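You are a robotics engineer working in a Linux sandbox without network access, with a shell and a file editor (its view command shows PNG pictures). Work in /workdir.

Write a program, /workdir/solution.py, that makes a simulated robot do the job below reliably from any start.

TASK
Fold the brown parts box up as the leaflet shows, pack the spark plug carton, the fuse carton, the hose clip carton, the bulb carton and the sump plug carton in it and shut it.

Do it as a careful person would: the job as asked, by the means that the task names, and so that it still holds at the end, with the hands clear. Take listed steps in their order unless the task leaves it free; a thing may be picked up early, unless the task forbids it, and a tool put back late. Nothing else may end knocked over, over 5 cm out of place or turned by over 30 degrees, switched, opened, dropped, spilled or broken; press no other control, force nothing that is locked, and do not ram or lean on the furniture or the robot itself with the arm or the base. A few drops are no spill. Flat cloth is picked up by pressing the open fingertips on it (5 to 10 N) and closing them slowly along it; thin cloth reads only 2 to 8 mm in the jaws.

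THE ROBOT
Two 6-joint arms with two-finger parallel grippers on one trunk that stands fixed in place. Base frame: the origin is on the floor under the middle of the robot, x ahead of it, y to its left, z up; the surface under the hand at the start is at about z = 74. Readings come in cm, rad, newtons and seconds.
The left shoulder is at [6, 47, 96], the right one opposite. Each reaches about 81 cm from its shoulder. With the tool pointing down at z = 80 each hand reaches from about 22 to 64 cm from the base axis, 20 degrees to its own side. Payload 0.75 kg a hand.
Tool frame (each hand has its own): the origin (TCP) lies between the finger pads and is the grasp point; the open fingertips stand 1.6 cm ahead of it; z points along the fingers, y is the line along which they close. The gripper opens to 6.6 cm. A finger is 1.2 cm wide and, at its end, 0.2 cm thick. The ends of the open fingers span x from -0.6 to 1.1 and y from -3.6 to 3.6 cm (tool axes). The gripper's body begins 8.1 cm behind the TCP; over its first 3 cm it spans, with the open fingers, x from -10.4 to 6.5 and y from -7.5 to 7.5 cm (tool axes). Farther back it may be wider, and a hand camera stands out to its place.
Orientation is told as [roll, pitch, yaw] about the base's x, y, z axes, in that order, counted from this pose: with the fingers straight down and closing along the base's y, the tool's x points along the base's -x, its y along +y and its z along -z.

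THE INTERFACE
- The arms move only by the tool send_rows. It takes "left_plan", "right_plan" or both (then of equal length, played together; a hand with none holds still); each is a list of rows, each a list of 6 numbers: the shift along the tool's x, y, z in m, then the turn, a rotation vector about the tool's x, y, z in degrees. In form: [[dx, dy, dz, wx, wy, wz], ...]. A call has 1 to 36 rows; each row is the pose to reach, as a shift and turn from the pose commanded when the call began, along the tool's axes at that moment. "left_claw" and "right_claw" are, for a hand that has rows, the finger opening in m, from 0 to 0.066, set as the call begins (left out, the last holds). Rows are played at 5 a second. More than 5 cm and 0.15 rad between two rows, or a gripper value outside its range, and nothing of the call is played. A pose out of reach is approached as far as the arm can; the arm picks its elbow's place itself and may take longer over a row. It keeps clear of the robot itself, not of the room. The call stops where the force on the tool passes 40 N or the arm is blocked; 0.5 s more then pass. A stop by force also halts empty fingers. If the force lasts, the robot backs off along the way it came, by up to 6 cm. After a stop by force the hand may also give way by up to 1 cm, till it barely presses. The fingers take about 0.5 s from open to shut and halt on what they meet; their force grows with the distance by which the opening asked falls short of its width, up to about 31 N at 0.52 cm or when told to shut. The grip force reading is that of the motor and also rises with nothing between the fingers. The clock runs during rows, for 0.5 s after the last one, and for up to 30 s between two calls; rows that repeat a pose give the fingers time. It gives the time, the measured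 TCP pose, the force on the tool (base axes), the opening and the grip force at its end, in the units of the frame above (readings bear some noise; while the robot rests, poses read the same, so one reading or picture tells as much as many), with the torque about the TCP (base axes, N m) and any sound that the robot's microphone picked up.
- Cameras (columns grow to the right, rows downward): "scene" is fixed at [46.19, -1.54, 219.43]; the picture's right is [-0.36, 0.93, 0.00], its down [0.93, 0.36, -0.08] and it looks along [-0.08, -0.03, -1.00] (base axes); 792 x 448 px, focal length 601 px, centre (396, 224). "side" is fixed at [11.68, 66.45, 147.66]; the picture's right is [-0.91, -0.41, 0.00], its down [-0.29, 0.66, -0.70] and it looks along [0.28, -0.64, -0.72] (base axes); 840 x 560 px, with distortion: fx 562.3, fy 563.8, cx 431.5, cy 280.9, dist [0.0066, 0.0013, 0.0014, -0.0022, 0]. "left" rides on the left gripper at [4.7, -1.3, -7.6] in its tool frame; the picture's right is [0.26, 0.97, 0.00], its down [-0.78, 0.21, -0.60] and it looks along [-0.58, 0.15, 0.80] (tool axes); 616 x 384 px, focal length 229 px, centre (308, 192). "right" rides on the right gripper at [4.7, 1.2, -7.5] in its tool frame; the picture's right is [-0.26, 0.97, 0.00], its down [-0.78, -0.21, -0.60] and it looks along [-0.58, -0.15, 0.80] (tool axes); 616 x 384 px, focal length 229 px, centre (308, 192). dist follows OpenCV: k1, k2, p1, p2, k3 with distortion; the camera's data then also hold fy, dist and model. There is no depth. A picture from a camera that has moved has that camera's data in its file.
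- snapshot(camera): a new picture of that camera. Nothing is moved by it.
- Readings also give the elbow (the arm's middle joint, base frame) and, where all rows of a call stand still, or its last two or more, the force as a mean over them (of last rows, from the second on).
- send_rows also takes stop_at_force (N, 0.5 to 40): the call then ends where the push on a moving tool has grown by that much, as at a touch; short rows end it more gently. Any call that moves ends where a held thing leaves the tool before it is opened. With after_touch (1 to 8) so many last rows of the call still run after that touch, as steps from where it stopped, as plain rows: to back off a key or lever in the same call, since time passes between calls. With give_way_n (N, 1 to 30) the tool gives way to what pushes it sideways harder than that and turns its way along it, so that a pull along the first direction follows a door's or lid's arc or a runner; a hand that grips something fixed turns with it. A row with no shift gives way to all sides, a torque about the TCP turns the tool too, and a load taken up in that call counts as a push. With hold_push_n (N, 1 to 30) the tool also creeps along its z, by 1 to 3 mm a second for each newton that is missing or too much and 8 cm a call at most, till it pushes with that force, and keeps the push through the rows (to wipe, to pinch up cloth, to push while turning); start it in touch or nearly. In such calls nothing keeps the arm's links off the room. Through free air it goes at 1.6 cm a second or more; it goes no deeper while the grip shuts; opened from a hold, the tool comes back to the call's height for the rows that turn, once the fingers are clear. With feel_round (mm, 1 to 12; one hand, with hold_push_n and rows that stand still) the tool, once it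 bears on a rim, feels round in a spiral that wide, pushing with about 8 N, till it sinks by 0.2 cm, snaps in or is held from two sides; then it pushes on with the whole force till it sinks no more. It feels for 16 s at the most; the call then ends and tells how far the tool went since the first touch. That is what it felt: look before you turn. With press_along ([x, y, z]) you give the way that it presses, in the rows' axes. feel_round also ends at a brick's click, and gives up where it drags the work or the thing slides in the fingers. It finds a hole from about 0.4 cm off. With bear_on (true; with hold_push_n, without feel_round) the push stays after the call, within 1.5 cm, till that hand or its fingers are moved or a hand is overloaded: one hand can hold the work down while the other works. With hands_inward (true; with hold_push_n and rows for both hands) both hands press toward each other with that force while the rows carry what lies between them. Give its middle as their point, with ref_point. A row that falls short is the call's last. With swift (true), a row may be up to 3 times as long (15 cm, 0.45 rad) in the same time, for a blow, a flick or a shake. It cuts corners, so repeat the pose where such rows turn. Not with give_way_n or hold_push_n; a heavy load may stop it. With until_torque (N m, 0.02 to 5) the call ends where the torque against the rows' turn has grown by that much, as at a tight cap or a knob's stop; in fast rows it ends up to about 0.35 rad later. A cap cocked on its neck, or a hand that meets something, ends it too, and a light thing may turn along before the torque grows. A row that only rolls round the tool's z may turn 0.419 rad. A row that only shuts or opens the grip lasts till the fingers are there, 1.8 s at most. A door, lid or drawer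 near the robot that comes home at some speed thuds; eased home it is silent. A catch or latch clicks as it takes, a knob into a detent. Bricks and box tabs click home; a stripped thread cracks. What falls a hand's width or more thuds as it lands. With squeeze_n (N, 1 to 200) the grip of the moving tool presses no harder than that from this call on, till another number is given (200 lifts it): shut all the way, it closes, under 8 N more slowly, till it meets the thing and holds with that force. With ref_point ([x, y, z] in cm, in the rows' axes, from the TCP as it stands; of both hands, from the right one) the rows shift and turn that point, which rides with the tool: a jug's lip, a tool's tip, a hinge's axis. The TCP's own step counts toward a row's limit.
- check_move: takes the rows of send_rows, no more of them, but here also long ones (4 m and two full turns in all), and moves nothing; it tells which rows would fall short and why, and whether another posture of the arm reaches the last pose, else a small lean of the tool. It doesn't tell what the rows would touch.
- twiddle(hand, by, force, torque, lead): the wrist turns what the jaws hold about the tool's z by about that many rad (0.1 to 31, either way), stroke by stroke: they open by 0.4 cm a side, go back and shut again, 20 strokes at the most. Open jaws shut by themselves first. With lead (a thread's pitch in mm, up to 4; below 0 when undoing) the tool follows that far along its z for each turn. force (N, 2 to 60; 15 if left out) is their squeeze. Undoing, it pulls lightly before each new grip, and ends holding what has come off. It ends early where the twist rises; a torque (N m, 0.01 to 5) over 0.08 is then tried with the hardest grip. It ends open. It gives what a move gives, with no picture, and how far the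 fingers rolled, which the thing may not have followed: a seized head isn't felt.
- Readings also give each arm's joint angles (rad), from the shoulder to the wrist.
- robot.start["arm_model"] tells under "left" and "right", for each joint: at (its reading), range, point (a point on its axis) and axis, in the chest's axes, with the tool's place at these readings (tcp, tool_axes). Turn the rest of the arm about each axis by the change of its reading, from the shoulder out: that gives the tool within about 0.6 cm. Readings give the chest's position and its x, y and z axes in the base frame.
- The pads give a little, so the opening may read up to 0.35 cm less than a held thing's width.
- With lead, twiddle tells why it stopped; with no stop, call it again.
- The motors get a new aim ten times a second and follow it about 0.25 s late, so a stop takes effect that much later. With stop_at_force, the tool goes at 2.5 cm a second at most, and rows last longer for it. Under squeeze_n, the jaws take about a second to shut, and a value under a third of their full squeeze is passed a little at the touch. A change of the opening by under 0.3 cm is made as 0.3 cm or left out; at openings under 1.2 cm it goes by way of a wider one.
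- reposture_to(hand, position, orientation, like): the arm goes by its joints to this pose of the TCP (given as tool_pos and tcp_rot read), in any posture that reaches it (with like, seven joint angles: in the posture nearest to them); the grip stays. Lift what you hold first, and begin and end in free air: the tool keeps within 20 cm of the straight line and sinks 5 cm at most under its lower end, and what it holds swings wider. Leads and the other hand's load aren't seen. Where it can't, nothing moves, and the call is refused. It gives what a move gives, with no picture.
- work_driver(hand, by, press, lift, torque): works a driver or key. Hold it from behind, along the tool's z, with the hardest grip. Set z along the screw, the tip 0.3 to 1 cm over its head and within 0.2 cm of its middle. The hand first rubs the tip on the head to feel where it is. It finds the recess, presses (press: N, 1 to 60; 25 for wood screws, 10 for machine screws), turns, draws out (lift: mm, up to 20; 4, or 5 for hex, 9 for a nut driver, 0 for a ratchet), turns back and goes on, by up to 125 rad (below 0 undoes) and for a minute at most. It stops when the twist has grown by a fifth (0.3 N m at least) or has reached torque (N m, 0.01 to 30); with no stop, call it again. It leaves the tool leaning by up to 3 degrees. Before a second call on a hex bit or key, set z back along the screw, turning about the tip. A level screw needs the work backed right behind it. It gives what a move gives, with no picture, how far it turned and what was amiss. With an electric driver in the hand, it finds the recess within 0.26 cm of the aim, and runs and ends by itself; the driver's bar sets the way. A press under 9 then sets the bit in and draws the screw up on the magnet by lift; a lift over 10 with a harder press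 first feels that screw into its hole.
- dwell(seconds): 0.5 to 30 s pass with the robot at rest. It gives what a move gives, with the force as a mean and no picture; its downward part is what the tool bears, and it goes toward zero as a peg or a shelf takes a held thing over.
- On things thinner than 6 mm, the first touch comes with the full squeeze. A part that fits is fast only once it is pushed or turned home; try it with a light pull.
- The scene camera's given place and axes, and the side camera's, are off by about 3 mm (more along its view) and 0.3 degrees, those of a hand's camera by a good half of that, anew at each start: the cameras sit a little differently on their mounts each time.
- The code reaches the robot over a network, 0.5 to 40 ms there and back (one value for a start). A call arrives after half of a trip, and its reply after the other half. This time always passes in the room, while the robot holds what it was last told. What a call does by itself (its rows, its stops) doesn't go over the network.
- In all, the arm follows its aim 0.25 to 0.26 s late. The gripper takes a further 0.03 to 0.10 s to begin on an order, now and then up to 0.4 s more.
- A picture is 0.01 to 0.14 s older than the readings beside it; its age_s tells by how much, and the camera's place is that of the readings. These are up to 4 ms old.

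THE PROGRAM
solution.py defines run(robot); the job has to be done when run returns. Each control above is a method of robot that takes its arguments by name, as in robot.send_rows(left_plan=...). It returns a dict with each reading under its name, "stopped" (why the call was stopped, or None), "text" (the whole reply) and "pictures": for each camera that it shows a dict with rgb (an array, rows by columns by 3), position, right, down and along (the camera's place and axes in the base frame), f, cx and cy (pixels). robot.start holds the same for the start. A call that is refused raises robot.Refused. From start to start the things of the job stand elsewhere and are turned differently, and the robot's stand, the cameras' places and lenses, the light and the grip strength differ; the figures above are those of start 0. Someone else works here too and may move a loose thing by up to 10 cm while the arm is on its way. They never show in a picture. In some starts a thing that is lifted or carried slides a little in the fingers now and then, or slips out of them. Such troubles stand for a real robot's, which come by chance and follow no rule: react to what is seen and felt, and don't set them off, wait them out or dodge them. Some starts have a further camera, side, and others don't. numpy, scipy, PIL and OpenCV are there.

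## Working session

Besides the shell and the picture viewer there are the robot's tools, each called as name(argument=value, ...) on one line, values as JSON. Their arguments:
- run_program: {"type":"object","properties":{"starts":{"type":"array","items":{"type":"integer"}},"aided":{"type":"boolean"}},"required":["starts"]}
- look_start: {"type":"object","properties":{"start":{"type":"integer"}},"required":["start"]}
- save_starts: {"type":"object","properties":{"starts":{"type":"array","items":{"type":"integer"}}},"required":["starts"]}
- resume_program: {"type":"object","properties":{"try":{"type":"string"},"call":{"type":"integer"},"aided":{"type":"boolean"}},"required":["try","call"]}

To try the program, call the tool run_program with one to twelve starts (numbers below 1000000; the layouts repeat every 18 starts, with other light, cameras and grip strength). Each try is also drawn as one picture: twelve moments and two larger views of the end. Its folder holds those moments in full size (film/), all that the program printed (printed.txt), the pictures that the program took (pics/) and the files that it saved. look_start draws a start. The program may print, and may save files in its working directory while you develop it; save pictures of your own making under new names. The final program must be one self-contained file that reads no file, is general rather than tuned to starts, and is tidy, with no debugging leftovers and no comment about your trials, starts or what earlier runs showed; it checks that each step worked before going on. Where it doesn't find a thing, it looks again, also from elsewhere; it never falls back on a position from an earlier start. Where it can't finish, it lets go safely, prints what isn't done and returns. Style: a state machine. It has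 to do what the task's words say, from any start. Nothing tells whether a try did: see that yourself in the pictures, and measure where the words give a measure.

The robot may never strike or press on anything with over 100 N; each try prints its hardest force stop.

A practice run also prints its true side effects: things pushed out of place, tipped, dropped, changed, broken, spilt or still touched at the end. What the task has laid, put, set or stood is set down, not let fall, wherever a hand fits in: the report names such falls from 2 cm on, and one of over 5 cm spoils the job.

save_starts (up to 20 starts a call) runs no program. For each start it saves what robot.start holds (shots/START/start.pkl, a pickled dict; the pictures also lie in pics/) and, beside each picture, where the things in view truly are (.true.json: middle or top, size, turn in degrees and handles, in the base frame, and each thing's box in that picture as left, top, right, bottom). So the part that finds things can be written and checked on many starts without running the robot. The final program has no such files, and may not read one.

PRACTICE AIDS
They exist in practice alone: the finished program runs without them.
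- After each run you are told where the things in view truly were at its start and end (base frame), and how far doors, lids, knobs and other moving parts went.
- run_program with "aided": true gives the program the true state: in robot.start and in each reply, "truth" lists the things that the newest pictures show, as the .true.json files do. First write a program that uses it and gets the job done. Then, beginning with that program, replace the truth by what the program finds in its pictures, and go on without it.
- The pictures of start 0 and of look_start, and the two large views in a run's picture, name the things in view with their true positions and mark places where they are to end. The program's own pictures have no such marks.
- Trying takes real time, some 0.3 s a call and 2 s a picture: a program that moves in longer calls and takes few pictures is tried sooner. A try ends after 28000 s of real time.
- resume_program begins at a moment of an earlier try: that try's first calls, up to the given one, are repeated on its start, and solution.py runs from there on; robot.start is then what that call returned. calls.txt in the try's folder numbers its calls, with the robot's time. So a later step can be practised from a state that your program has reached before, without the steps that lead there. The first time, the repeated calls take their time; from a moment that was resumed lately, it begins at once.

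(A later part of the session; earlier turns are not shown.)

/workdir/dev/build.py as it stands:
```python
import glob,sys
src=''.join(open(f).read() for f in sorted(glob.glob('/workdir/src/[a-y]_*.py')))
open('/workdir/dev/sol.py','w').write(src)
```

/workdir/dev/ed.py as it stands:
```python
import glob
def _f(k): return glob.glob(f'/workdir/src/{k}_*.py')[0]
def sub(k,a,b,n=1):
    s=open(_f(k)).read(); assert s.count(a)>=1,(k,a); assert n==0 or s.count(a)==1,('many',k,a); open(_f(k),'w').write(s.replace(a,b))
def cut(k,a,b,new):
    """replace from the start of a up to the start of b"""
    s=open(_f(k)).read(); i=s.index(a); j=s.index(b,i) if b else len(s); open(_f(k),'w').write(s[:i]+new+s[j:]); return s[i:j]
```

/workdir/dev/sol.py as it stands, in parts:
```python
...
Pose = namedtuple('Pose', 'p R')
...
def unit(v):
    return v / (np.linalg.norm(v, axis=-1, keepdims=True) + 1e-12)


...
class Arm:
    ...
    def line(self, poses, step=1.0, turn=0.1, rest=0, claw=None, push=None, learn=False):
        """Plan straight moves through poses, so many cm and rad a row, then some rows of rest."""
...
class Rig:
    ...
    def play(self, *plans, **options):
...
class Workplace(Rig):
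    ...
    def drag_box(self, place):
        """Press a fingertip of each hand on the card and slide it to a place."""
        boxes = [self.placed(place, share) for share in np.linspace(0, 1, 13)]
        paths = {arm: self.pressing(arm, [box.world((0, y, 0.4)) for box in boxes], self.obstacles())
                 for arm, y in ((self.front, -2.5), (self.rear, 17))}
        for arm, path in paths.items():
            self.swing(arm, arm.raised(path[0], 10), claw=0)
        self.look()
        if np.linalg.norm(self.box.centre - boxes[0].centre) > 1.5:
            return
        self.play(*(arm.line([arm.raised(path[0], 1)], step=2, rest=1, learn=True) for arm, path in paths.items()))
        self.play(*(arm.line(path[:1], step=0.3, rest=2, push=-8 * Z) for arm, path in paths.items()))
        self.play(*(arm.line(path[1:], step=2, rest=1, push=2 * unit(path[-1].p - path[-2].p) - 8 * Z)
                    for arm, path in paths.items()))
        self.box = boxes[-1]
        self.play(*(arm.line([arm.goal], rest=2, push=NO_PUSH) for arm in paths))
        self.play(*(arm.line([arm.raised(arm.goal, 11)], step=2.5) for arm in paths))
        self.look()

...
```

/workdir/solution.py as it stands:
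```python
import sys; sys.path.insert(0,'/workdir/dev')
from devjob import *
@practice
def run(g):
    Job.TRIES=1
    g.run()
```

```bash
cd /workdir/runs; for s in 2 7; do cat 052_start$s/out.txt | cut -c1-230; done; ls -la --time-style=full-iso 052_start*/out.txt 052_start*/solution.py; grep -v "survey" 052_start2/trace.txt | tail -48 | cut -c1-200
```

```text
survey @0 t=0
       box [40.94  2.24] 171.9 err [-0.06  0.24] -0.1
       left [-0.7  -0.34  0.45  1.5   0.1   0.54] [-0.19 -0.19 -0.17] [-0.13 -0.18 -0.04]
       right [-0.16  0.15 -0.22  0.95 -0.46 -1.6 ] [ 0.25  0.01 -0.21] [-0.02  0.2   0.08]
       spark plug [26.85 42.25 75.15] [9.  2.3 2.3] err [-0.15  0.45  0.05] -1 tilt 0
       fuse [42.74 45.21 75.  ] [7.  2.8 2. ] err [-0.06  0.61  0.  ] -6 tilt 0
       hose clip [54.1  32.34 75.2 ] [6.5 3.4 2.4] err [-0.1   0.64  0.  ] 1 tilt 0
       bulb [ 45.04 -40.92  75.1 ] [6.  3.4 2.2] err [0.84 0.08 0.  ] 7 tilt 0
       sump plug [ 33.79 -35.75  75.1 ] [5.5 4.  2.2] err [0.19 0.15 0.  ] 2 tilt 0
sides @34 t=72
  drag_box @34 t=72
      look@39 box [40.96  2.23] 171.9 err [-0.04  0.23] -0.1 
      look@47 box [41.11  4.07] 176.4 err [-0.09  0.27] 0.4 
  drag_box @47 t=97
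      look@52 box [41.12  4.05] 176.4 err [-0.08  0.25] 0.4 
      look@60 box [41.12  4.08] 176.9 err [-0.08  0.28] -0.1 
  drag_box @60 t=109
      look@65 box [41.14  4.08] 176.9 err [-0.06  0.28] -0.1 
      look@73 box [41.22  4.16] 177.1 err [-0.08  0.26] 0.1 
  drag_box @73 t=121
      look@78 box [41.24  4.16] 177.1 err [-0.06  0.26] 0.1 
      look@86 box [41.17  4.16] 177.2 err [-0.03  0.26] 0.2 
Could not fold the sides up: the box does not slide to its place
come_clear @86 t=133
Not done: fold the sides up; turn the front ears in; roll the front wall over the ears; turn the back ears in; fold the lid's wings and flap; raise the back wall; pack the cartons; shut the lid
end @94 t=151 real 230 cpu 10
survey @0 t=0
       box [ 44.31 -10.09] 26.8 err [ 0.21 -0.49] -0.2
       left [-1.05 -0.24 -0.11  3.66 -0.62 -4.25] [-0.07  0.05  0.23] [ 0.11  0.15 -0.05]
       right [-0.79  0.31 -0.49 -0.03  1.23 -0.64] [-0.08 -0.13  0.13] [0.11 0.32 0.06]
       spark plug [49.56 44.6  75.15] [9.  2.3 2.3] err [ 0.46 -0.4   0.05] 0 tilt 0
       fuse [34.15 29.66 75.  ] [7.  2.8 2. ] err [ 0.45 -0.44  0.  ] 4 tilt 0
       hose clip [59.63 26.04 75.2 ] [6.5 3.4 2.4] err [ 0.43 -0.46  0.  ] 0 tilt 0
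       bulb [ 26.67 -31.08  75.1 ] [6.  3.4 2.2] err [ 0.07 -0.88  0.  ] 3 tilt 0
       sump plug [ 45.41 -36.52  75.1 ] [5.5 4.  2.2] err [ 0.21 -0.62  0.  ] 1 tilt 0
sides @34 t=71
  set_aside['fuse'] @34 t=71
    transfer['fuse'] @34 t=71
      spot@37 moved 0.1 fuse [34.11 29.75 75.  ] [7.  2.8 2. ] err [ 0.41 -0.35  0.  ] -0 tilt 0
      set_down['fuse'] @45 t=91
      spot@52 moved 0.1 fuse [28.09 43.99 75.  ] [7.  2.8 2. ] err [ 0.49 -0.31  0.  ] 2 tilt 0
  set_aside['sump plug'] @52 t=100
    transfer['sump plug'] @52 t=100
      spot@57 moved 0.2 sump plug [ 45.19 -36.52  75.1 ] [5.5 4.  2.2] err [-0.01 -0.62  0.  ] -0 tilt 0
      set_down['sump plug'] @65 t=120
      spot@72 moved 0.1 sump plug [ 48.04 -36.13  75.1 ] [5.5 4.  2.2] err [ 0.04 -0.63  0.  ] -1 tilt 0
  drag_box @72 t=128
      look@77 box [ 44.31 -10.11] 26.8 err [ 0.21 -0.51] -0.2 
      look@85 box [41.73 -5.07] 8.7 err [ 0.23 -0.47] -0.3 
  drag_box @85 t=148
      look@90 box [41.74 -5.08] 8.7 err [ 0.24 -0.48] -0.3 
      look@98 box [41.27 -4.3 ] 3.6 err [ 0.27 -0.4 ] -0.4 
  drag_box @98 t=159
      look@103 box [41.28 -4.31] 3.6 err [ 0.28 -0.41] -0.4 
      look@111 box [41.26 -4.31] 2.8 err [ 0.26 -0.41] -0.2 
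  drag_box @111 t=171
      look@116 box [41.28 -4.32] 2.8 err [ 0.28 -0.42] -0.2 
      look@124 box [41.23 -4.29] 2.6 err [ 0.23 -0.39] -0.4 
Could not fold the sides up: the box does not slide to its place
come_clear @124 t=183
Not done: fold the sides up; turn the front ears in; roll the front wall over the ears; turn the back ears in; fold the lid's wings and flap; raise the back wall; pack the cartons; shut the lid
end @132 t=202 real 310 cpu 12
-rw-r--r-- 1 agent agent 1560 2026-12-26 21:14:48.701544887 +0000 052_start2/out.txt
-rw-r--r-- 1 agent agent  117 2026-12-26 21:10:57.736240883 +0000 052_start2/solution.py
-rw-r--r-- 1 agent agent 2166 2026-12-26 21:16:09.109541276 +0000 052_start7/out.txt
-rw-r--r-- 1 agent agent  117 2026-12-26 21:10:58.073600654 +0000 052_start7/solution.py
43 96 sides/drag_box l rows 3 goal [ 0.14 -2.98  1.94] off [-0.21 -0.31  0.18] F [-0.3 -0.3 -0.2] push [0. 0. 0.] gap 0.0
43 96 sides/drag_box r rows 3 goal [-0.09 17.59  1.91] off [ 0.24 -0.13 -0.06] F [0.8 0.8 0.9] push [0. 0. 0.] gap 0.0
44 97 sides/drag_box l rows 5 goal [ 0.14 -2.98 12.94] off [-0.26 -0.32 -0.07] F [-0.5  0.6 -1.4] push [0. 0. 0.] gap 0.0
44 97 sides/drag_box r rows 5 goal [-0.09 17.59 12.91] off [ 0.41 -0.21 -0.21] F [ 0.2 -0.2 -1.8] push [0. 0. 0.] gap 0.0
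48 98 sides/drag_box l rows 1 goal [ 0.18 -2.96 11.94] off [ 0.2  -0.02 -0.1 ] F [ 1.74 -2.09  0.7 ] push [0. 0. 0.] gap 0.0
49 99 sides/drag_box r rows 1 goal [-0.13 17.58 11.91] off [ 0.03  0.04 -0.02] F [0.37 0.42 0.  ] push [0. 0. 0.] gap 0.0
53 101 sides/drag_box l rows 6 goal [ 0.19 -2.97  2.94] off [ 0.03 -0.09 -0.08] F [-0.18  1.19  0.9 ] push [0. 0. 0.] gap 0.0
53 101 sides/drag_box r rows 6 goal [-0.12 17.57  2.91] off [ 0.06 -0.04 -0.02] F [-0.11  0.19  0.7 ] push [0. 0. 0.] gap 0.0
54 103 sides/drag_box l rows 6 goal [ 0.19 -2.97  1.94] off [ 0.19 -0.25  0.11] F [ 5.34 -5.27 16.  ] push [ 0.  0. -8.] gap 0.0
54 103 sides/drag_box r rows 6 goal [-0.12 17.57  1.91] off [ 0.35  0.27 -0.15] F [ 2.56  3.87 12.1 ] push [ 0.  0. -8.] gap 0.0
55 106 sides/drag_box l rows 13 goal [ 1.15 -2.85  1.94] off [-0.02 -0.2   0.1 ] F [-3.49 -0.32  4.8 ] push [ 1.98  0.27 -8.  ] gap 0.0
55 106 sides/drag_box r rows 13 goal [-0.39 17.65  1.91] off [ 0.57  0.17 -0.17] F [ 7.94  2.71 12.4 ] push [-1.96  0.41 -8.  ] gap 0.0
56 108 sides/drag_box l rows 3 goal [ 0.15 -2.97  1.94] off [ 0.17 -0.14  0.17] F [ 0.5 -0.2 -0.1] push [0. 0. 0.] gap 0.0
56 108 sides/drag_box r rows 3 goal [-0.09 17.59  1.91] off [-0.02  0.01 -0.05] F [0.7 0.3 0. ] push [0. 0. 0.] gap 0.0
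57 109 sides/drag_box l rows 5 goal [ 0.15 -2.97 12.94] off [ 0.18 -0.08 -0.11] F [ 0.1  0.1 -1. ] push [0. 0. 0.] gap 0.0
57 109 sides/drag_box r rows 5 goal [-0.09 17.59 12.91] off [ 0.14  0.13 -0.15] F [-0.   0.5 -2. ] push [0. 0. 0.] gap 0.0
61 110 sides/drag_box l rows 1 goal [ 0.18 -2.96 11.94] off [ 0.12 -0.17 -0.03] F [ 3.   -1.74  0.  ] push [0. 0. 0.] gap 0.0
62 111 sides/drag_box r rows 1 goal [-0.12 17.58 11.91] off [ 0.04  0.11 -0.06] F [-0.07 -0.6   1.1 ] push [0. 0. 0.] gap 0.0
66 113 sides/drag_box l rows 6 goal [ 0.2  -2.97  2.94] off [-0.04 -0.22 -0.16] F [ 0.52 -0.37  1.6 ] push [0. 0. 0.] gap 0.0
66 113 sides/drag_box r rows 6 goal [-0.11 17.58  2.91] off [0.08 0.1  0.02] F [ 0.11 -0.09  1.5 ] push [0. 0. 0.] gap 0.0
67 115 sides/drag_box l rows 6 goal [ 0.2  -2.97  1.94] off [ 0.14 -0.4   0.08] F [ 6.72 -5.74 17.4 ] push [ 0.  0. -8.] gap 0.0
67 115 sides/drag_box r rows 6 goal [-0.11 17.58  1.91] off [ 0.39  0.37 -0.19] F [ 5.45  8.51 18.3 ] push [ 0.  0. -8.] gap 0.0
68 118 sides/drag_box l rows 13 goal [ 1.15 -2.83  1.94] off [-0.15 -0.21  0.13] F [-4.52  0.26  4.2 ] push [ 1.98  0.28 -8.  ] gap 0.0
68 118 sides/drag_box r rows 13 goal [-0.21 17.68  1.91] off [ 0.45  0.23 -0.15] F [ 8.09  4.05 17.7 ] push [-1.56  1.26 -8.  ] gap 0.0
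69 119 sides/drag_box l rows 3 goal [ 0.15 -2.97  1.94] off [-0.05 -0.08  0.17] F [-1.   0.7 -2.4] push [0. 0. 0.] gap 0.0
69 119 sides/drag_box r rows 3 goal [-0.09 17.59  1.91] off [ 0.36  0.15 -0.15] F [3.  2.1 3.2] push [0. 0. 0.] gap 0.0
70 121 sides/drag_box l rows 5 goal [ 0.15 -2.97 12.94] off [0.04 0.02 0.03] F [-0.6  0.1 -1.2] push [0. 0. 0.] gap 0.0
70 121 sides/drag_box r rows 5 goal [-0.09 17.59 12.91] off [ 0.06  0.02 -0.23] F [ 0.1  0.9 -1.9] push [0. 0. 0.] gap 0.0
74 122 sides/drag_box l rows 1 goal [ 0.18 -2.96 11.94] off [-0.11 -0.13 -0.12] F [ 2.54 -2.67 -0.2 ] push [0. 0. 0.] gap 0.0
75 123 sides/drag_box r rows 1 goal [-0.12 17.58 11.91] off [ 0.04 -0.02  0.02] F [-0.06 -0.7   1.3 ] push [0. 0. 0.] gap 0.0
79 125 sides/drag_box l rows 6 goal [ 0.19 -2.96  2.94] off [-0.13 -0.28 -0.03] F [0.28 0.31 1.4 ] push [0. 0. 0.] gap 0.0
79 125 sides/drag_box r rows 6 goal [-0.11 17.59  2.91] off [ 0.08  0.06 -0.  ] F [-1.09 -0.16  0.5 ] push [0. 0. 0.] gap 0.0
80 127 sides/drag_box l rows 6 goal [ 0.19 -2.96  1.94] off [ 0.15 -0.35  0.03] F [ 6.91 -7.76 18.4 ] push [ 0.  0. -8.] gap 0.0
80 127 sides/drag_box r rows 6 goal [-0.11 17.59  1.91] off [ 0.3   0.28 -0.14] F [ 3.67  6.6  15.9 ] push [ 0.  0. -8.] gap 0.0
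81 130 sides/drag_box l rows 13 goal [ 1.23 -2.75  1.94] off [-0.2  -0.19  0.2 ] F [-4.71  0.06  6.7 ] push [ 1.96  0.4  -8.  ] gap 0.0
81 130 sides/drag_box r rows 13 goal [-0.06 17.77  1.91] off [ 0.33  0.11 -0.17] F [ 1.37 -3.33  6.9 ] push [ 0.53  1.93 -8.  ] gap 0.0
82 131 sides/drag_box l rows 3 goal [ 0.15 -2.97  1.94] off [ 0.01 -0.07  0.15] F [-0.9  0.7  0.4] push [0. 0. 0.] gap 0.0
82 131 sides/drag_box r rows 3 goal [-0.09 17.59  1.91] off [ 0.1   0.05 -0.08] F [-2.2 -0.9 -0.8] push [0. 0. 0.] gap 0.0
83 133 sides/drag_box l rows 5 goal [ 0.15 -2.97 12.94] off [ 0.08 -0.07 -0.19] F [-0.   0.6 -1.9] push [0. 0. 0.] gap 0.0
83 133 sides/drag_box r rows 5 goal [-0.09 17.59 12.91] off [ 0.11  0.06 -0.06] F [ 1.   0.4 -1.8] push [0. 0. 0.] gap 0.0
87 135 come_clear l rows 4 goal [ 1.16 -2.76 12.94] off [ 0.07 -0.01 -0.03] F [-0.27 -0.61 -1.8 ] push [0. 0. 0.] gap 0.99
88 136 come_clear l rows 3 goal [ 2.73 -4.37 18.51] off [ 0.01  0.04 -0.03] F [-2.1  2.   0. ] push [0. 0. 0.] gap 0.99
89 137 come_clear l rows 2 goal [ 2.73 -4.37 22.  ] off [ 0.12 -0.03 -0.25] F [-0.1 -0.  -2. ] push [0. 0. 0.] gap 0.99
90 143 come_clear l rows 27 goal [ 24.2  -60.72  30.  ] off [-0.07  0.04  0.03] F [-1.36 -0.87  1.  ] push [0. 0. 0.] gap 6.6
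91 144 come_clear r rows 4 goal [-0.1  17.76 12.91] off [-0.08 -0.05  0.32] F [-1.33 -1.47 -0.8 ] push [0. 0. 0.] gap 0.99
92 146 come_clear r rows 3 goal [ 0.38 19.96 18.47] off [ 0.12  0.1  -0.24] F [-1.08 -0.35 -1.1 ] push [0. 0. 0.] gap 0.99
93 146 come_clear r rows 2 goal [ 0.38 19.96 22.  ] off [ 0.05  0.1  -0.12] F [-0.77 -0.64 -2.2 ] push [0. 0. 0.] gap 0.99
94 151 come_clear r rows 22 goal [17.69 71.12 30.  ] off [ 0.01  0.03 -0.15] F [-0.05  1.    1.4 ] push [0. 0. 0.] gap 6.6
```

```bash
cd /workdir/dev; python - <<'EOF'
from ed import *
sub('d',"""        self.play(*(arm.line(path[1:], step=2, rest=1, push=2 * unit(path[-1].p - path[-2].p) - 8 * Z)
                    for arm, path in paths.items()))
""","""        ways = {arm: (path[-1].p - path[0].p) / max(0.7, np.linalg.norm(path[-1].p - path[0].p))
                for arm, path in paths.items()}
        self.play(*(arm.line(path[1:] + [Pose(path[-1].p + 0.3 * ways[arm], path[-1].R)], step=2, rest=1,
                             push=5 * ways[arm] - 9 * Z) for arm, path in paths.items()))
""")
EOF
python build.py
```

```text
(no output)
```

run_program(starts=[2,7,9,14], aided=true)

```text
start 2: the program ran to its end; ended at 462 s after 245 calls; force stops 1, the hardest at 47 N; side effects: none; picture: runs/053_start2/film.png
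truly, at the start (base frame, cm): brown parts box middle [41.0, 2.0, 74.1], turned 172.0 degrees; spark plug carton middle [27.0, 41.8, 75.1], turned 19.0 degrees; brown parts box inside top [40.9, 1.8, 74.3], turned 172.0 degrees; fuse carton middle [42.8, 44.6, 75.0], turned 35.0 degrees; hose clip carton middle [54.2, 31.7, 75.2], turned 151.0 degrees; bulb carton middle [44.2, -41.0, 75.1], turned -85.0 degrees; sump plug carton middle [33.6, -35.9, 75.1], turned 161.0 degrees; brown parts box back wall middle [39.5, -8.0, 74.1], turned to -0.0 degrees (shut 90.0, open 0.0); brown parts box right back ear middle [26.9, -6.1, 74.1], turned to 0.0 degrees (shut 90.0, open 0.0); brown parts box right side middle [28.3, 3.8, 74.1], turned to 0.0 degrees (shut 90.0, open 0.0); brown parts box lid middle [38.2, -17.5, 74.1], turned to -0.0 degrees (shut 90.0, open 0.0); brown parts box right lid wing middle [26.5, -16.1, 74.1], turned to 0.0 degrees (shut 90.0, open 0.0); brown parts box inner wall middle [43.3, 17.8, 74.1], turned to -0.0 degrees (shut 90.0, open 0.0); brown parts box right front ear middle [29.7, 13.7, 74.1], turned to -0.0 degrees (shut 90.0, open 0.0); brown parts box wall top middle [42.9, 14.9, 74.1], turned to -0.0 degrees (shut 90.0, open 0.0); brown parts box left back ear middle [52.2, -9.8, 74.1], turned to 0.0 degrees (shut 90.0, open 0.0)
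truly, at the end (base frame, cm): brown parts box middle [41.4, 5.2, 74.2], turned 180.0 degrees; spark plug carton middle [27.0, 41.8, 75.1], turned 19.0 degrees; brown parts box inside top [41.4, 5.0, 74.3], turned 180.0 degrees; fuse carton middle [42.8, 44.6, 75.0], turned 35.0 degrees; hose clip carton middle [54.2, 31.7, 75.2], turned 151.0 degrees; bulb carton middle [44.2, -41.0, 75.1], turned -85.0 degrees; sump plug carton middle [33.6, -35.9, 75.1], turned 161.0 degrees; amber lens middle [37.8, 76.2, 75.9], turned -90.0 degrees; clear lens middle [37.8, 85.9, 75.9], turned -90.0 degrees; chrome bezel middle [48.8, 84.6, 76.0], turned -90.0 degrees; red lens middle [37.8, 95.6, 75.9], turned -90.0 degrees; bezel rest middle [48.8, 84.6, 74.8], turned -90.0 degrees
truly, parts that move: brown parts box back wall turns from 90 (shut) to 0 (open) degrees: -0 at the start, -2.9 to 0.3 on the way, -0 at the end; brown parts box right back ear turns from 90 (shut) to 0 (open) degrees: 0 at the start, -56.2 to 0.1 on the way, -27.5 at the end; brown parts box right side turns from 90 (shut) to 0 (open) degrees: 0 at the start, 0 to 154.1 on the way, 88.9 at the end; brown parts box lid turns from 90 (shut) to 0 (open) degrees: -0 at the start, -0.1 to 3 on the way, 0 at the end; brown parts box right lid wing turns from 90 (shut) to 0 (open) degrees: 0 at the start, 0 to 0.3 on the way, 0.3 at the end; brown parts box inner wall turns from 90 (shut) to 0 (open) degrees: -0 at the start, -0 to 134.6 on the way, 97 at the end; brown parts box right front ear turns from 90 (shut) to 0 (open) degrees: -0 at the start, -56.1 to 151.5 on the way, 89.6 at the end; brown parts box wall top turns from 90 (shut) to 0 (open) degrees: -0 at the start, -0 to 83 on the way, 82.2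 at the end

start 7: the program ran to its end; ended at 519 s after 292 calls; force stops 1, the hardest at 51 N; side effects: none; picture: runs/053_start7/film.png
truly, at the start (base frame, cm): brown parts box middle [44.1, -9.6, 74.1], turned 27.0 degrees; spark plug carton middle [49.1, 45.0, 75.1], turned 159.0 degrees; brown parts box inside top [44.0, -9.5, 74.3], turned 27.0 degrees; fuse carton middle [33.7, 30.1, 75.0], turned -106.0 degrees; hose clip carton middle [59.2, 26.5, 75.2], turned -25.0 degrees; bulb carton middle [26.6, -30.2, 75.1], turned -145.0 degrees; sump plug carton middle [45.2, -35.9, 75.1], turned 61.0 degrees; brown parts box left front ear middle [37.2, -24.4, 74.1], turned to -0.0 degrees (shut 90.0, open 0.0); brown parts box left side middle [32.7, -15.5, 74.1], turned to 0.0 degrees (shut 90.0, open 0.0); brown parts box front wall middle [48.6, -18.6, 74.1], turned to -0.0 degrees (shut 90.0, open 0.0); brown parts box wall top middle [50.0, -21.3, 74.1], turned to -0.0 degrees (shut 90.0, open 0.0); brown parts box inner wall middle [51.3, -23.9, 74.1], turned to -0.0 degrees (shut 90.0, open 0.0); brown parts box left back ear middle [28.1, -6.5, 74.1], turned to 0.0 degrees (shut 90.0, open 0.0); brown parts box lid flap middle [31.0, 16.0, 74.1], turned to 0.0 degrees (shut 90.0, open 0.0); brown parts box left lid wing middle [24.6, 2.8, 74.1], turned to 0.0 degrees (shut 90.0, open 0.0); brown parts box lid middle [35.2, 7.9, 74.1], turned to 0.0 degrees (shut 90.0, open 0.0)
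truly, at the end (base frame, cm): brown parts box middle [41.1, -5.1, 74.1], turned -2.0 degrees; spark plug carton middle [49.1, 45.0, 75.1], turned 159.0 degrees; brown parts box inside top [41.1, -5.0, 74.3], turned -2.0 degrees; fuse carton middle [27.6, 44.3, 75.0], turned -101.0 degrees; hose clip carton middle [59.2, 26.5, 75.2], turned -25.0 degrees; bulb carton middle [26.6, -30.2, 75.1], turned -145.0 degrees; sump plug carton middle [48.0, -35.6, 75.1], turned 63.0 degrees
truly, parts that move: brown parts box left front ear turns from 90 (shut) to 0 (open) degrees: -0 at the start, -55.9 to 151 on the way, 89.6 at the end; brown parts box left side turns from 90 (shut) to 0 (open) degrees: 0 at the start, 0 to 154 on the way, 89.1 at the end; brown parts box front wall turns from 90 (shut) to 0 (open) degrees: -0 at the start, -0 to 90.6 on the way, 89.5 at the end; brown parts box wall top turns from 90 (shut) to 0 (open) degrees: -0 at the start, -0 to 87.3 on the way, 87.2 at the end; brown parts box inner wall turns from 90 (shut) to 0 (open) degrees: -0 at the start, -1.5 to 131.9 on the way, 92 at the end; brown parts box left back ear turns from 90 (shut) to 0 (open) degrees: 0 at the start, -55.9 to 0.3 on the way, -26.1 at the end; brown parts box lid flap turns from 90 (shut) to 0 (open) degrees: 0 at the start, 0 to 0.4 on the way, 0.3 at the end; brown parts box left lid wing turns from 90 (shut) to 0 (open) degrees: 0 at the start, 0 to 0.6 on the way, 0.4 at the end

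start 9: the program ran to its end; ended at 204 s after 136 calls; force stops 0; side effects: none; picture: runs/053_start9/film.png
truly, at the start (base frame, cm): brown parts box middle [43.3, 3.7, 74.1], turned 171.0 degrees; spark plug carton middle [26.3, 44.3, 75.1], turned 0.0 degrees; brown parts box inside top [43.3, 3.6, 74.3], turned 171.0 degrees; fuse carton middle [36.9, 43.5, 75.0], turned 117.0 degrees; hose clip carton middle [42.2, 33.8, 75.2], turned 141.0 degrees; bulb carton middle [50.1, -31.8, 75.1], turned 116.0 degrees; sump plug carton middle [65.7, -33.5, 75.1], turned 178.0 degrees; brown parts box right back ear middle [29.2, -4.3, 74.1], turned to 0.0 degrees (shut 90.0, open 0.0); brown parts box right front ear middle [32.1, 15.5, 74.1], turned to -0.0 degrees (shut 90.0, open 0.0); brown parts box right lid wing middle [28.8, -14.3, 74.1], turned to 0.0 degrees (shut 90.0, open 0.0); brown parts box right side middle [30.6, 5.6, 74.1], turned to 0.0 degrees (shut 90.0, open 0.0); brown parts box inner wall middle [45.7, 19.6, 74.1], turned to -0.0 degrees (shut 90.0, open 0.0); brown parts box wall top middle [45.3, 16.6, 74.1], turned to -0.0 degrees (shut 90.0, open 0.0); brown parts box back wall middle [41.8, -6.2, 74.1], turned to -0.0 degrees (shut 90.0, open 0.0); brown parts box front wall middle [44.8, 13.7, 74.1], turned to -0.0 degrees (shut 90.0, open 0.0); brown parts box lid middle [40.4, -15.7, 74.1], turned to -0.0 degrees (shut 90.0, open 0.0)
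truly, at the end (base frame, cm): brown parts box middle [42.8, 4.0, 74.2], turned 173.0 degrees; spark plug carton middle [26.3, 44.3, 75.1], turned 0.0 degrees; brown parts box inside top [42.8, 3.8, 74.3], turned 173.0 degrees; fuse carton middle [36.9, 43.5, 75.0], turned 117.0 degrees; hose clip carton middle [48.1, 34.1, 75.2], turned 143.0 degrees; bulb carton middle [50.6, -36.0, 75.1], turned 118.0 degrees; sump plug carton middle [65.7, -33.5, 75.1], turned 178.0 degrees; amber lens middle [37.8, 76.2, 75.9], turned -90.0 degrees; clear lens middle [37.8, 85.9, 75.9], turned -90.0 degrees; chrome bezel middle [48.8, 84.6, 76.0], turned -90.0 degrees
truly, parts that move: brown parts box right back ear turns from 90 (shut) to 0 (open) degrees: 0 at the start, 0 to 0 on the way, 0 at the end; brown parts box right front ear turns from 90 (shut) to 0 (open) degrees: -0 at the start, -0 to -0 on the way, 0 at the end; brown parts box right lid wing turns from 90 (shut) to 0 (open) degrees: 0 at the start, 0 to 0.1 on the way, 0.1 at the end; brown parts box right side turns from 90 (shut) to 0 (open) degrees: 0 at the start, 0 to 0 on the way, 0 at the end; brown parts box inner wall turns from 90 (shut) to 0 (open) degrees: -0 at the start, -0 to -0 on the way, -0 at the end; brown parts box wall top turns from 90 (shut) to 0 (open) degrees: -0 at the start, -0 to -0 on the way, -0 at the end; brown parts box back wall turns from 90 (shut) to 0 (open) degrees: -0 at the start, -0 to -0 on the way, -0 at the end; brown parts box front wall turns from 90 (shut) to 0 (open) degrees: -0 at the start, -0 to 0.2 on the way, 0.1 at the end

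start 14: the program ran to its end; ended at 227 s after 157 calls; force stops 0; side effects: none; picture: runs/053_start14/film.png
truly, at the start (base frame, cm): brown parts box middle [35.1, -3.8, 74.1], turned 145.0 degrees; spark plug carton middle [29.3, 34.5, 75.1], turned -163.0 degrees; brown parts box inside top [35.0, -4.0, 74.3], turned 145.0 degrees; fuse carton middle [32.2, 22.2, 75.0], turned 117.0 degrees; hose clip carton middle [56.1, 22.1, 75.2], turned 164.0 degrees; bulb carton middle [35.2, -42.4, 75.1], turned 135.0 degrees; sump plug carton middle [56.4, -46.1, 75.1], turned 38.0 degrees; brown parts box right front ear middle [30.4, 11.7, 74.1], turned to -0.0 degrees (shut 90.0, open 0.0); brown parts box back wall middle [29.3, -12.1, 74.1], turned to -0.0 degrees (shut 90.0, open 0.0); brown parts box lid middle [23.8, -19.9, 74.1], turned to -0.0 degrees (shut 90.0, open 0.0); brown parts box left back ear middle [39.8, -19.4, 74.1], turned to 0.0 degrees (shut 90.0, open 0.0); brown parts box wall top middle [42.6, 6.9, 74.1], turned to -0.0 degrees (shut 90.0, open 0.0); brown parts box front wall middle [40.9, 4.4, 74.1], turned to -0.0 degrees (shut 90.0, open 0.0); brown parts box inner wall middle [44.3, 9.3, 74.1], turned to -0.0 degrees (shut 90.0, open 0.0); brown parts box left lid wing middle [33.2, -26.9, 74.1], turned to 0.0 degrees (shut 90.0, open 0.0); brown parts box right side middle [24.6, 3.5, 74.1], turned to 0.0 degrees (shut 90.0, open 0.0)
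truly, at the end (base frame, cm): brown parts box middle [40.4, 3.2, 74.2], turned -180.0 degrees; spark plug carton middle [50.0, 35.4, 75.1], turned -164.0 degrees; brown parts box inside top [40.4, 3.0, 74.3], turned -180.0 degrees; fuse carton middle [29.7, 41.6, 75.0], turned 108.0 degrees; hose clip carton middle [59.8, 39.4, 75.2], turned 166.0 degrees; bulb carton middle [35.2, -42.4, 75.1], turned 135.0 degrees; sump plug carton middle [56.4, -46.1, 75.1], turned 38.0 degrees; amber lens middle [37.8, 66.2, 75.9], turned -90.0 degrees; clear lens middle [37.8, 75.9, 75.9], turned -90.0 degrees; red lens middle [37.8, 85.6, 75.9], turned -90.0 degrees; chrome bezel middle [48.8, 74.6, 76.0], turned -90.0 degrees; bezel rest middle [48.8, 74.6, 74.8], turned -90.0 degrees
truly, parts that move: brown parts box right front ear turns from 90 (shut) to 0 (open) degrees: -0 at the start, -0 to -0 on the way, 0 at the end; brown parts box back wall turns from 90 (shut) to 0 (open) degrees: -0 at the start, -0 to -0 on the way, -0 at the end; brown parts box lid turns from 90 (shut) to 0 (open) degrees: -0 at the start, -0 to -0 on the way, 0 at the end; brown parts box left back ear turns from 90 (shut) to 0 (open) degrees: 0 at the start, 0 to 0.2 on the way, 0.2 at the end; brown parts box wall top turns from 90 (shut) to 0 (open) degrees: -0 at the start, -0 to -0 on the way, 0 at the end; brown parts box front wall turns from 90 (shut) to 0 (open) degrees: -0 at the start, -0 to 0.1 on the way, 0.1 at the end; brown parts box inner wall turns from 90 (shut) to 0 (open) degrees: -0 at the start, -0 to -0 on the way, 0 at the end; brown parts box left lid wing turns from 90 (shut) to 0 (open) degrees: 0 at the start, 0 to 0.5 on the way, 0.5 at the end
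```

```bash
cd /workdir/runs; for s in 2 7; do sed -n '/^sides/,$p' 053_start$s/out.txt | grep -v "^Not done" | cut -c1-230; done; for s in 9 14; do sed -n '/drag_box/,$p' 053_start$s/out.txt | grep -v "^Not done" | cut -c1-200; done
```

```text
sides @34 t=71
  drag_box @34 t=71
      look@39 box [40.96  2.16] 171.9 err [-0.04  0.16] -0.1 
      look@47 box [41.01  4.33] 177.5 err [-0.09  0.23] 0.5 
  hold_down['right', 2.5] @47 t=97
  raise_side[1] @53 t=106
    start_panel['left', 46, 0.9] @53 t=106
      ground 0.13
      look@67 box [40.98  4.3 ] 177.7 err [-0.02  0.2 ] 0.7 near front ear=23(23.6)
  crease_side[1, 150] @80 t=149
      look@91 box [41.03  4.29] 177.7 err [-0.07  0.19] 0.7 near side=92(91.1) near front ear=-28(-28.3) near back ear=0(-29.1)
  raise_side[-1] @92 t=176
    start_panel['left', 46, 0.9] @92 t=176
      ground 0.11
      look@108 box [41.03  4.23] 177.4 err [-0.07  0.23] 0.4 near back ear=0(-29.1) far front ear=27(27.0)
  crease_side[-1, 150] @121 t=221
      look@132 box [40.96  4.24] 177.6 err [-0.04  0.24] 0.6 near back ear=0(-29.1) far side=88(87.8) far front ear=-6(-6.8) far back ear=0(-15.7)
front_ears @134 t=247
  hold_down['right', 15] @134 t=247
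  turn_front_ear[-1, 151] @141 t=258
      look@152 box [40.91  4.25] 177.6 err [-0.09  0.25] 0.6 near back ear=0(-29.0) far front ear=90(88.4) far back ear=0(-15.6)
  turn_front_ear[1, 151] @152 t=287
      look@164 box [40.85  4.25] 177.7 err [-0.05  0.25] 0.7 near front ear=87(87.9) near back ear=0(-29.0) far back ear=0(-15.6)
front_wall @167 t=323
  hold_down['right', 2.5] @167 t=323
  raise_front @174 t=332
    start_panel['left', 36, 0.9] @174 t=332
      ground 0.09
      look@187 box [40.91  4.23] 177.7 err [-0.09  0.23] 0.7 front=10(8.4) inner=-1(0.2) near back ear=0(-29.0) far back ear=0(-15.6)
      look@202 box [40.9   4.22] 177.8 err [-0.    0.22] -0.2 front=41(41.3) inner=42(44.4) near back ear=0(-29.0) far back ear=0(-15.5)
  roll_front @202 t=383
   !! call 207 stopped: stopped in row 3 (left hand): the held thing left the tool; the commanded pose is now the measured one | clock: 396.7 left_tool_pos: [35.53, 11.34, 79.46] left_tcp_rot: [-0.644, -0.014, -0.077] left_ft_forc
   !! call 210 stopped: stopped in row 4 (left hand): the held thing left the tool; the commanded pose is now the measured one | clock: 400.0 left_tool_pos: [35.8, 11.21, 79.07] left_tcp_rot: [-0.454, -0.024, -0.08] left_ft_force:
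   !! call 212 stopped: stopped in row 4 (left hand): the held thing left the tool; the commanded pose is now the measured one | clock: 402.7 left_tool_pos: [35.96, 11.18, 78.86] left_tcp_rot: [-0.281, -0.023, -0.072] left_ft_forc
  latch_front @215 t=407
   !! call 230 heard: click, click
back_ears @231 t=439
      look@234 box [41.36  4.55] 180.3 err [-0.04  0.25] 0.3 top=89(80.8) inner=90(99.5) near back ear=0(-28.9) far back ear=0(-15.5)
  sweep_back_ear[1, 156] @234 t=439
   !! call 237 stopped: stopped in row 2 (right hand): the force on the tool passed its limit at 47 N (the readings are from after the stop); the commanded pose is now the measured one | clock: 444.2 left_tool_pos: [36.4, 11.37, 8
Could not turn the back ears in: stopped in row 2 (right hand): the force on the tool passed its limit at 47 N (the readings are from after the stop); the commanded pose is now the measured one
come_clear @237 t=444
end @245 t=462 real 761 cpu 18
sides @34 t=71
  set_aside['fuse'] @34 t=71
    transfer['fuse'] @34 t=71
      spot@37 moved 0.1 fuse [34.25 29.7  75.  ] [7.  2.8 2. ] err [ 0.55 -0.4   0.  ] -0 tilt 0
      set_down['fuse'] @43 t=89
      spot@53 moved 0.1 fuse [28.04 44.09 75.  ] [7.  2.8 2. ] err [ 0.44 -0.21  0.  ] 1 tilt 0
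  set_aside['sump plug'] @53 t=101
    transfer['sump plug'] @53 t=101
      spot@58 moved 0.3 sump plug [ 45.17 -36.53  75.1 ] [5.5 4.  2.2] err [-0.03 -0.63  0.  ] -1 tilt 0
      set_down['sump plug'] @64 t=119
      spot@73 moved 0.3 sump plug [ 47.96 -36.28  75.1 ] [5.5 4.  2.2] err [-0.04 -0.68  0.  ] -1 tilt 0
  drag_box @73 t=128
      look@78 box [ 44.32 -10.11] 26.9 err [ 0.22 -0.51] -0.1 
      look@86 box [40.65 -3.97] 3.4 err [ 0.25 -0.47] -0.6 
  drag_box @86 t=148
      look@91 box [40.66 -3.97] 3.4 err [ 0.26 -0.47] -0.6 
      look@99 box [40.8  -4.09] -0.3 err [ 0.3  -0.39] -0.3 
  hold_down['left', 2.5] @99 t=159
  raise_side[1] @106 t=169
    start_panel['right', 46, 0.9] @106 t=169
      ground 0.05
      look@121 box [40.81 -4.06] -0.5 err [ 0.31 -0.46] -0.5 near front ear=23(21.8)
  crease_side[1, 150] @134 t=212
      look@145 box [40.88 -4.08] -0.2 err [ 0.28 -0.38] -0.2 near side=92(91.1) near front ear=-28(-29.0) near back ear=0(-29.1)
  raise_side[-1] @146 t=239
    start_panel['right', 46, 0.9] @146 t=239
      ground -0.03
      look@159 box [40.9  -4.09] 0.1 err [ 0.3  -0.49] 0.1 near back ear=0(-29.0) far front ear=28(27.5)
  crease_side[-1, 150] @172 t=280
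      look@183 box [40.88 -4.09] 0.0 err [ 0.28 -0.49] 0.0 near back ear=0(-29.0) far side=91(91.7) far front ear=-30(-30.1) far back ear=0(-30.6)
front_ears @185 t=306
  hold_down['left', 15] @185 t=306
  turn_front_ear[-1, 151] @190 t=314
      look@202 box [40.96 -4.34] -0.3 err [ 0.26 -0.44] -0.3 near back ear=0(-29.0) far front ear=89(87.7) far back ear=0(-30.6)
  turn_front_ear[1, 151] @202 t=346
      look@214 box [40.93 -4.32] -0.3 err [ 0.23 -0.42] -0.3 near front ear=88(87.8) near back ear=0(-28.9) far back ear=0(-30.5)
front_wall @217 t=383
  hold_down['left', 2.5] @217 t=383
  raise_front @222 t=390
    start_panel['right', 36, 0.9] @222 t=390
      ground 0.03
      look@235 box [40.98 -4.34] -0.2 err [ 0.28 -0.44] -0.2 front=5(3.1) inner=-0(-1.5) near back ear=0(-28.9) far back ear=0(-30.5)
      look@250 box [41.01 -4.37] -0.3 err [ 0.21 -0.47] -0.3 front=41(39.1) inner=42(39.2) near back ear=0(-28.9) far back ear=0(-30.5)
  roll_front @250 t=440
   !! call 255 stopped: stopped in row 4 (right hand): the held thing left the tool; the commanded pose is now the measured one | clock: 453.9 left_tool_pos: [40.19, -0.92, 75.1] left_tcp_rot: [-0.466, 0.002, -0.019] left_ft_force
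   !! call 257 stopped: stopped in row 3 (right hand): the held thing left the tool; the commanded pose is now the measured one | clock: 456.3 left_tool_pos: [40.21, -0.91, 75.1] left_tcp_rot: [-0.466, -0.002, -0.018] left_ft_forc
  latch_front @262 t=463
   !! call 277 heard: click, click
back_ears @278 t=496
      look@281 box [41.48 -4.76] -2.7 err [ 0.18 -0.46] -0.7 near back ear=0(-28.8) far back ear=0(-30.4)
  sweep_back_ear[1, 156] @281 t=496
   !! call 284 stopped: stopped in row 2 (left hand): the force on the tool passed its limit at 51 N (the readings are from after the stop); the commanded pose is now the measured one | clock: 500.3 left_tool_pos: [26.93, 7.03, 78
Could not turn the back ears in: stopped in row 2 (left hand): the force on the tool passed its limit at 51 N (the readings are from after the stop); the commanded pose is now the measured one
come_clear @284 t=500
end @292 t=519 real 873 cpu 21
  drag_box @76 t=130
      look@81 box [43.06  3.7 ] 171.0 err [-0.24  0.  ] -0.0 
      look@89 box [43.03  3.95] 171.6 err [-0.27 -0.05] -0.4 
  drag_box @89 t=150
      look@94 box [43.06  3.93] 171.6 err [-0.24 -0.07] -0.4 
      look@102 box [42.72  3.96] 172.3 err [-0.28 -0.04] -0.7 
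  drag_box @102 t=162
      look@107 box [42.73  3.95] 172.3 err [-0.27 -0.05] -0.7 
      look@115 box [42.64  3.98] 172.6 err [-0.26 -0.02] -0.4 
  drag_box @115 t=173
      look@120 box [42.66  3.97] 172.6 err [-0.24 -0.03] -0.4 
      look@128 box [42.55  3.99] 172.9 err [-0.25 -0.01] -0.1 
Could not fold the sides up: the box does not slide to its place
come_clear @128 t=185
end @136 t=204 real 291 cpu 12
  drag_box @97 t=154
      look@102 box [35.7  -3.24] 145.1 err [0.6  0.56] 0.1 
      look@110 box [42.81  3.96] 168.1 err [0.51 0.66] 0.1 
  drag_box @110 t=172
      look@115 box [42.84  3.95] 168.1 err [0.54 0.65] 0.1 
      look@123 box [42.85  4.02] 174.5 err [0.55 0.62] 0.5 
  drag_box @123 t=184
      look@128 box [42.88  4.01] 174.5 err [0.58 0.61] 0.5 
      look@136 box [40.86  4.29] 176.1 err [0.56 0.59] 0.1 
  drag_box @136 t=196
      look@141 box [40.88  4.28] 176.1 err [0.58 0.58] 0.1 
      look@149 box [40.98  3.81] 180.6 err [0.58 0.61] 0.6 
Could not fold the sides up: the box does not slide to its place
come_clear @149 t=209
end @157 t=227 real 337 cpu 12
```

```bash
cd /workdir/dev; grep -n "def .*ear" job.py; sed -n '/def sweep/,/^    def [a-z_]*(/p' job.py | head -30; grep -h "sweep_back" ../runs/053_start[27]/trace.txt | cut -c1-200; grep "drag_box" ../runs/053_start9/trace.txt | sed -n '3,8p;15,20p' | cut -c1-200
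```

```text
61:    def lift_ear(s,sg,**k):
63:    def ear_pose(s,sg,a,lam=38,pin=(3.7,1.6),back=0):
88:    def turn_ear(s,h,sg,end,flip,first=-12,top=151):
137:    def sweep_ear(s,sg,top=156):
    def sweep_ear(s,sg,top=156):
        K=s.K
        def T(a,out=0):
            c,sn=cs(a); d=np.array([-sg*sn,c,0]); n=np.array([-sg*c,-sn,0])
            return s.at(np.array([sg*10.17,7.09,2.2])+d*4.6-n*(.7+out),tilt(35,Y-sg*.4*X),X)
        s.reach(K,T(-30,1.3),7,0,tol=.4); c,sn=cs(top)
        s.path({K:[T(a) for a in np.r_[-25:top:15,top]]},step=1,hold=1,push={K:[-sg*c,-sn,0]}); s.dwell(9); s.snap(s.F,'creased')
        s.path({K:[T(a) for a in np.arange(top-10,55,-15)]},push={K:[0,0,0]},say=False); s.up(K,8); s.look(K,'off')
    def fold_over(s,at,o,L,top,xd,f,side=0,dy=0,lam1=30,gap=6.4,lift=42,low=0,f2=4,down=70):
235 442 back_ears/sweep_back_ear r rows 7 goal [13.62 10.9  10.37] off [-0.09 -0.09 -0.38] F [-1.62 -2.99 -0.2 ] push [0. 0. 0.] gap 0.0
236 443 back_ears/sweep_back_ear r rows 5 goal [13.62 10.9   3.37] off [ 0.3  -0.33  1.3 ] F [10.89 16.94 27.8 ] push [0. 0. 0.] gap 0.0
237 444 back_ears/sweep_back_ear r rows 2 goal [13.62 10.9   3.37] off [ 0.47 -0.44  1.37] F [0.2 0.9 4.7] push [0. 0. 0.] gap 0.0
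282 498 back_ears/sweep_back_ear l rows 7 goal [13.62 10.9  10.37] off [ 0.02 -0.12  0.14] F [-1.68 -1.72 -1.4 ] push [0. 0. 0.] gap 0.0
283 499 back_ears/sweep_back_ear l rows 5 goal [13.62 10.9   3.37] off [ 0.42 -0.21  1.31] F [11.79 18.46 27.4 ] push [0. 0. 0.] gap 0.0
284 500 back_ears/sweep_back_ear l rows 2 goal [13.62 10.9   3.37] off [ 0.37 -0.24  1.37] F [0.45 0.98 4.6 ] push [0. 0. 0.] gap 0.0
82 142 sides/drag_box l rows 6 goal [ 0.21 -2.93  2.94] off [ 0.29  0.26 -0.12] F [0.1  0.62 0.7 ] push [0. 0. 0.] gap 0.0
82 142 sides/drag_box r rows 6 goal [-0.18 17.56  2.91] off [ 0.31  0.01 -0.14] F [ 0.18 -0.48  0.9 ] push [0. 0. 0.] gap 0.0
83 144 sides/drag_box l rows 6 goal [ 0.21 -2.93  1.94] off [0.38 0.02 0.13] F [ 6.69 -6.43 18.2 ] push [ 0.  0. -8.] gap 0.0
83 144 sides/drag_box r rows 6 goal [-0.18 17.56  1.91] off [ 0.55  0.29 -0.08] F [ 3.36  6.91 15.5 ] push [ 0.  0. -8.] gap 0.0
84 147 sides/drag_box l rows 14 goal [ 3.7  -2.74  1.94] off [0.62 0.53 0.19] F [-6.67  0.56  6.  ] push [ 4.99  0.27 -9.  ] gap 0.0
84 147 sides/drag_box r rows 14 goal [-0.03 17.46  1.91] off [ 0.41  0.26 -0.07] F [ 1.89  6.58 14.1 ] push [ 0.78 -0.49 -9.  ] gap 0.0
95 154 sides/drag_box l rows 6 goal [ 0.26 -2.94  2.94] off [-0.02 -0.06 -0.1 ] F [-1.33  0.81  0.9 ] push [0. 0. 0.] gap 0.0
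95 154 sides/drag_box r rows 6 goal [-0.15 17.56  2.91] off [ 0.23  0.04 -0.04] F [-0.29 -0.75  0.6 ] push [0. 0. 0.] gap 0.0
96 156 sides/drag_box l rows 6 goal [ 0.26 -2.94  1.94] off [ 0.22 -0.11  0.11] F [ 4.85 -3.42 15.9 ] push [ 0.  0. -8.] gap 0.0
96 156 sides/drag_box r rows 6 goal [-0.15 17.56  1.91] off [ 0.43  0.26 -0.09] F [ 4.97  7.41 18.1 ] push [ 0.  0. -8.] gap 0.0
97 159 sides/drag_box l rows 14 goal [ 3.64 -2.53  1.94] off [0.83 0.56 0.14] F [-5.16  0.04  6.3 ] push [ 4.96  0.61 -9.  ] gap 0.0
97 159 sides/drag_box r rows 14 goal [ 0.17 17.79  1.91] off [ 0.27  0.01 -0.02] F [-1.59 -2.26  5.7 ] push [ 1.58  1.19 -9.  ] gap 0.0
```

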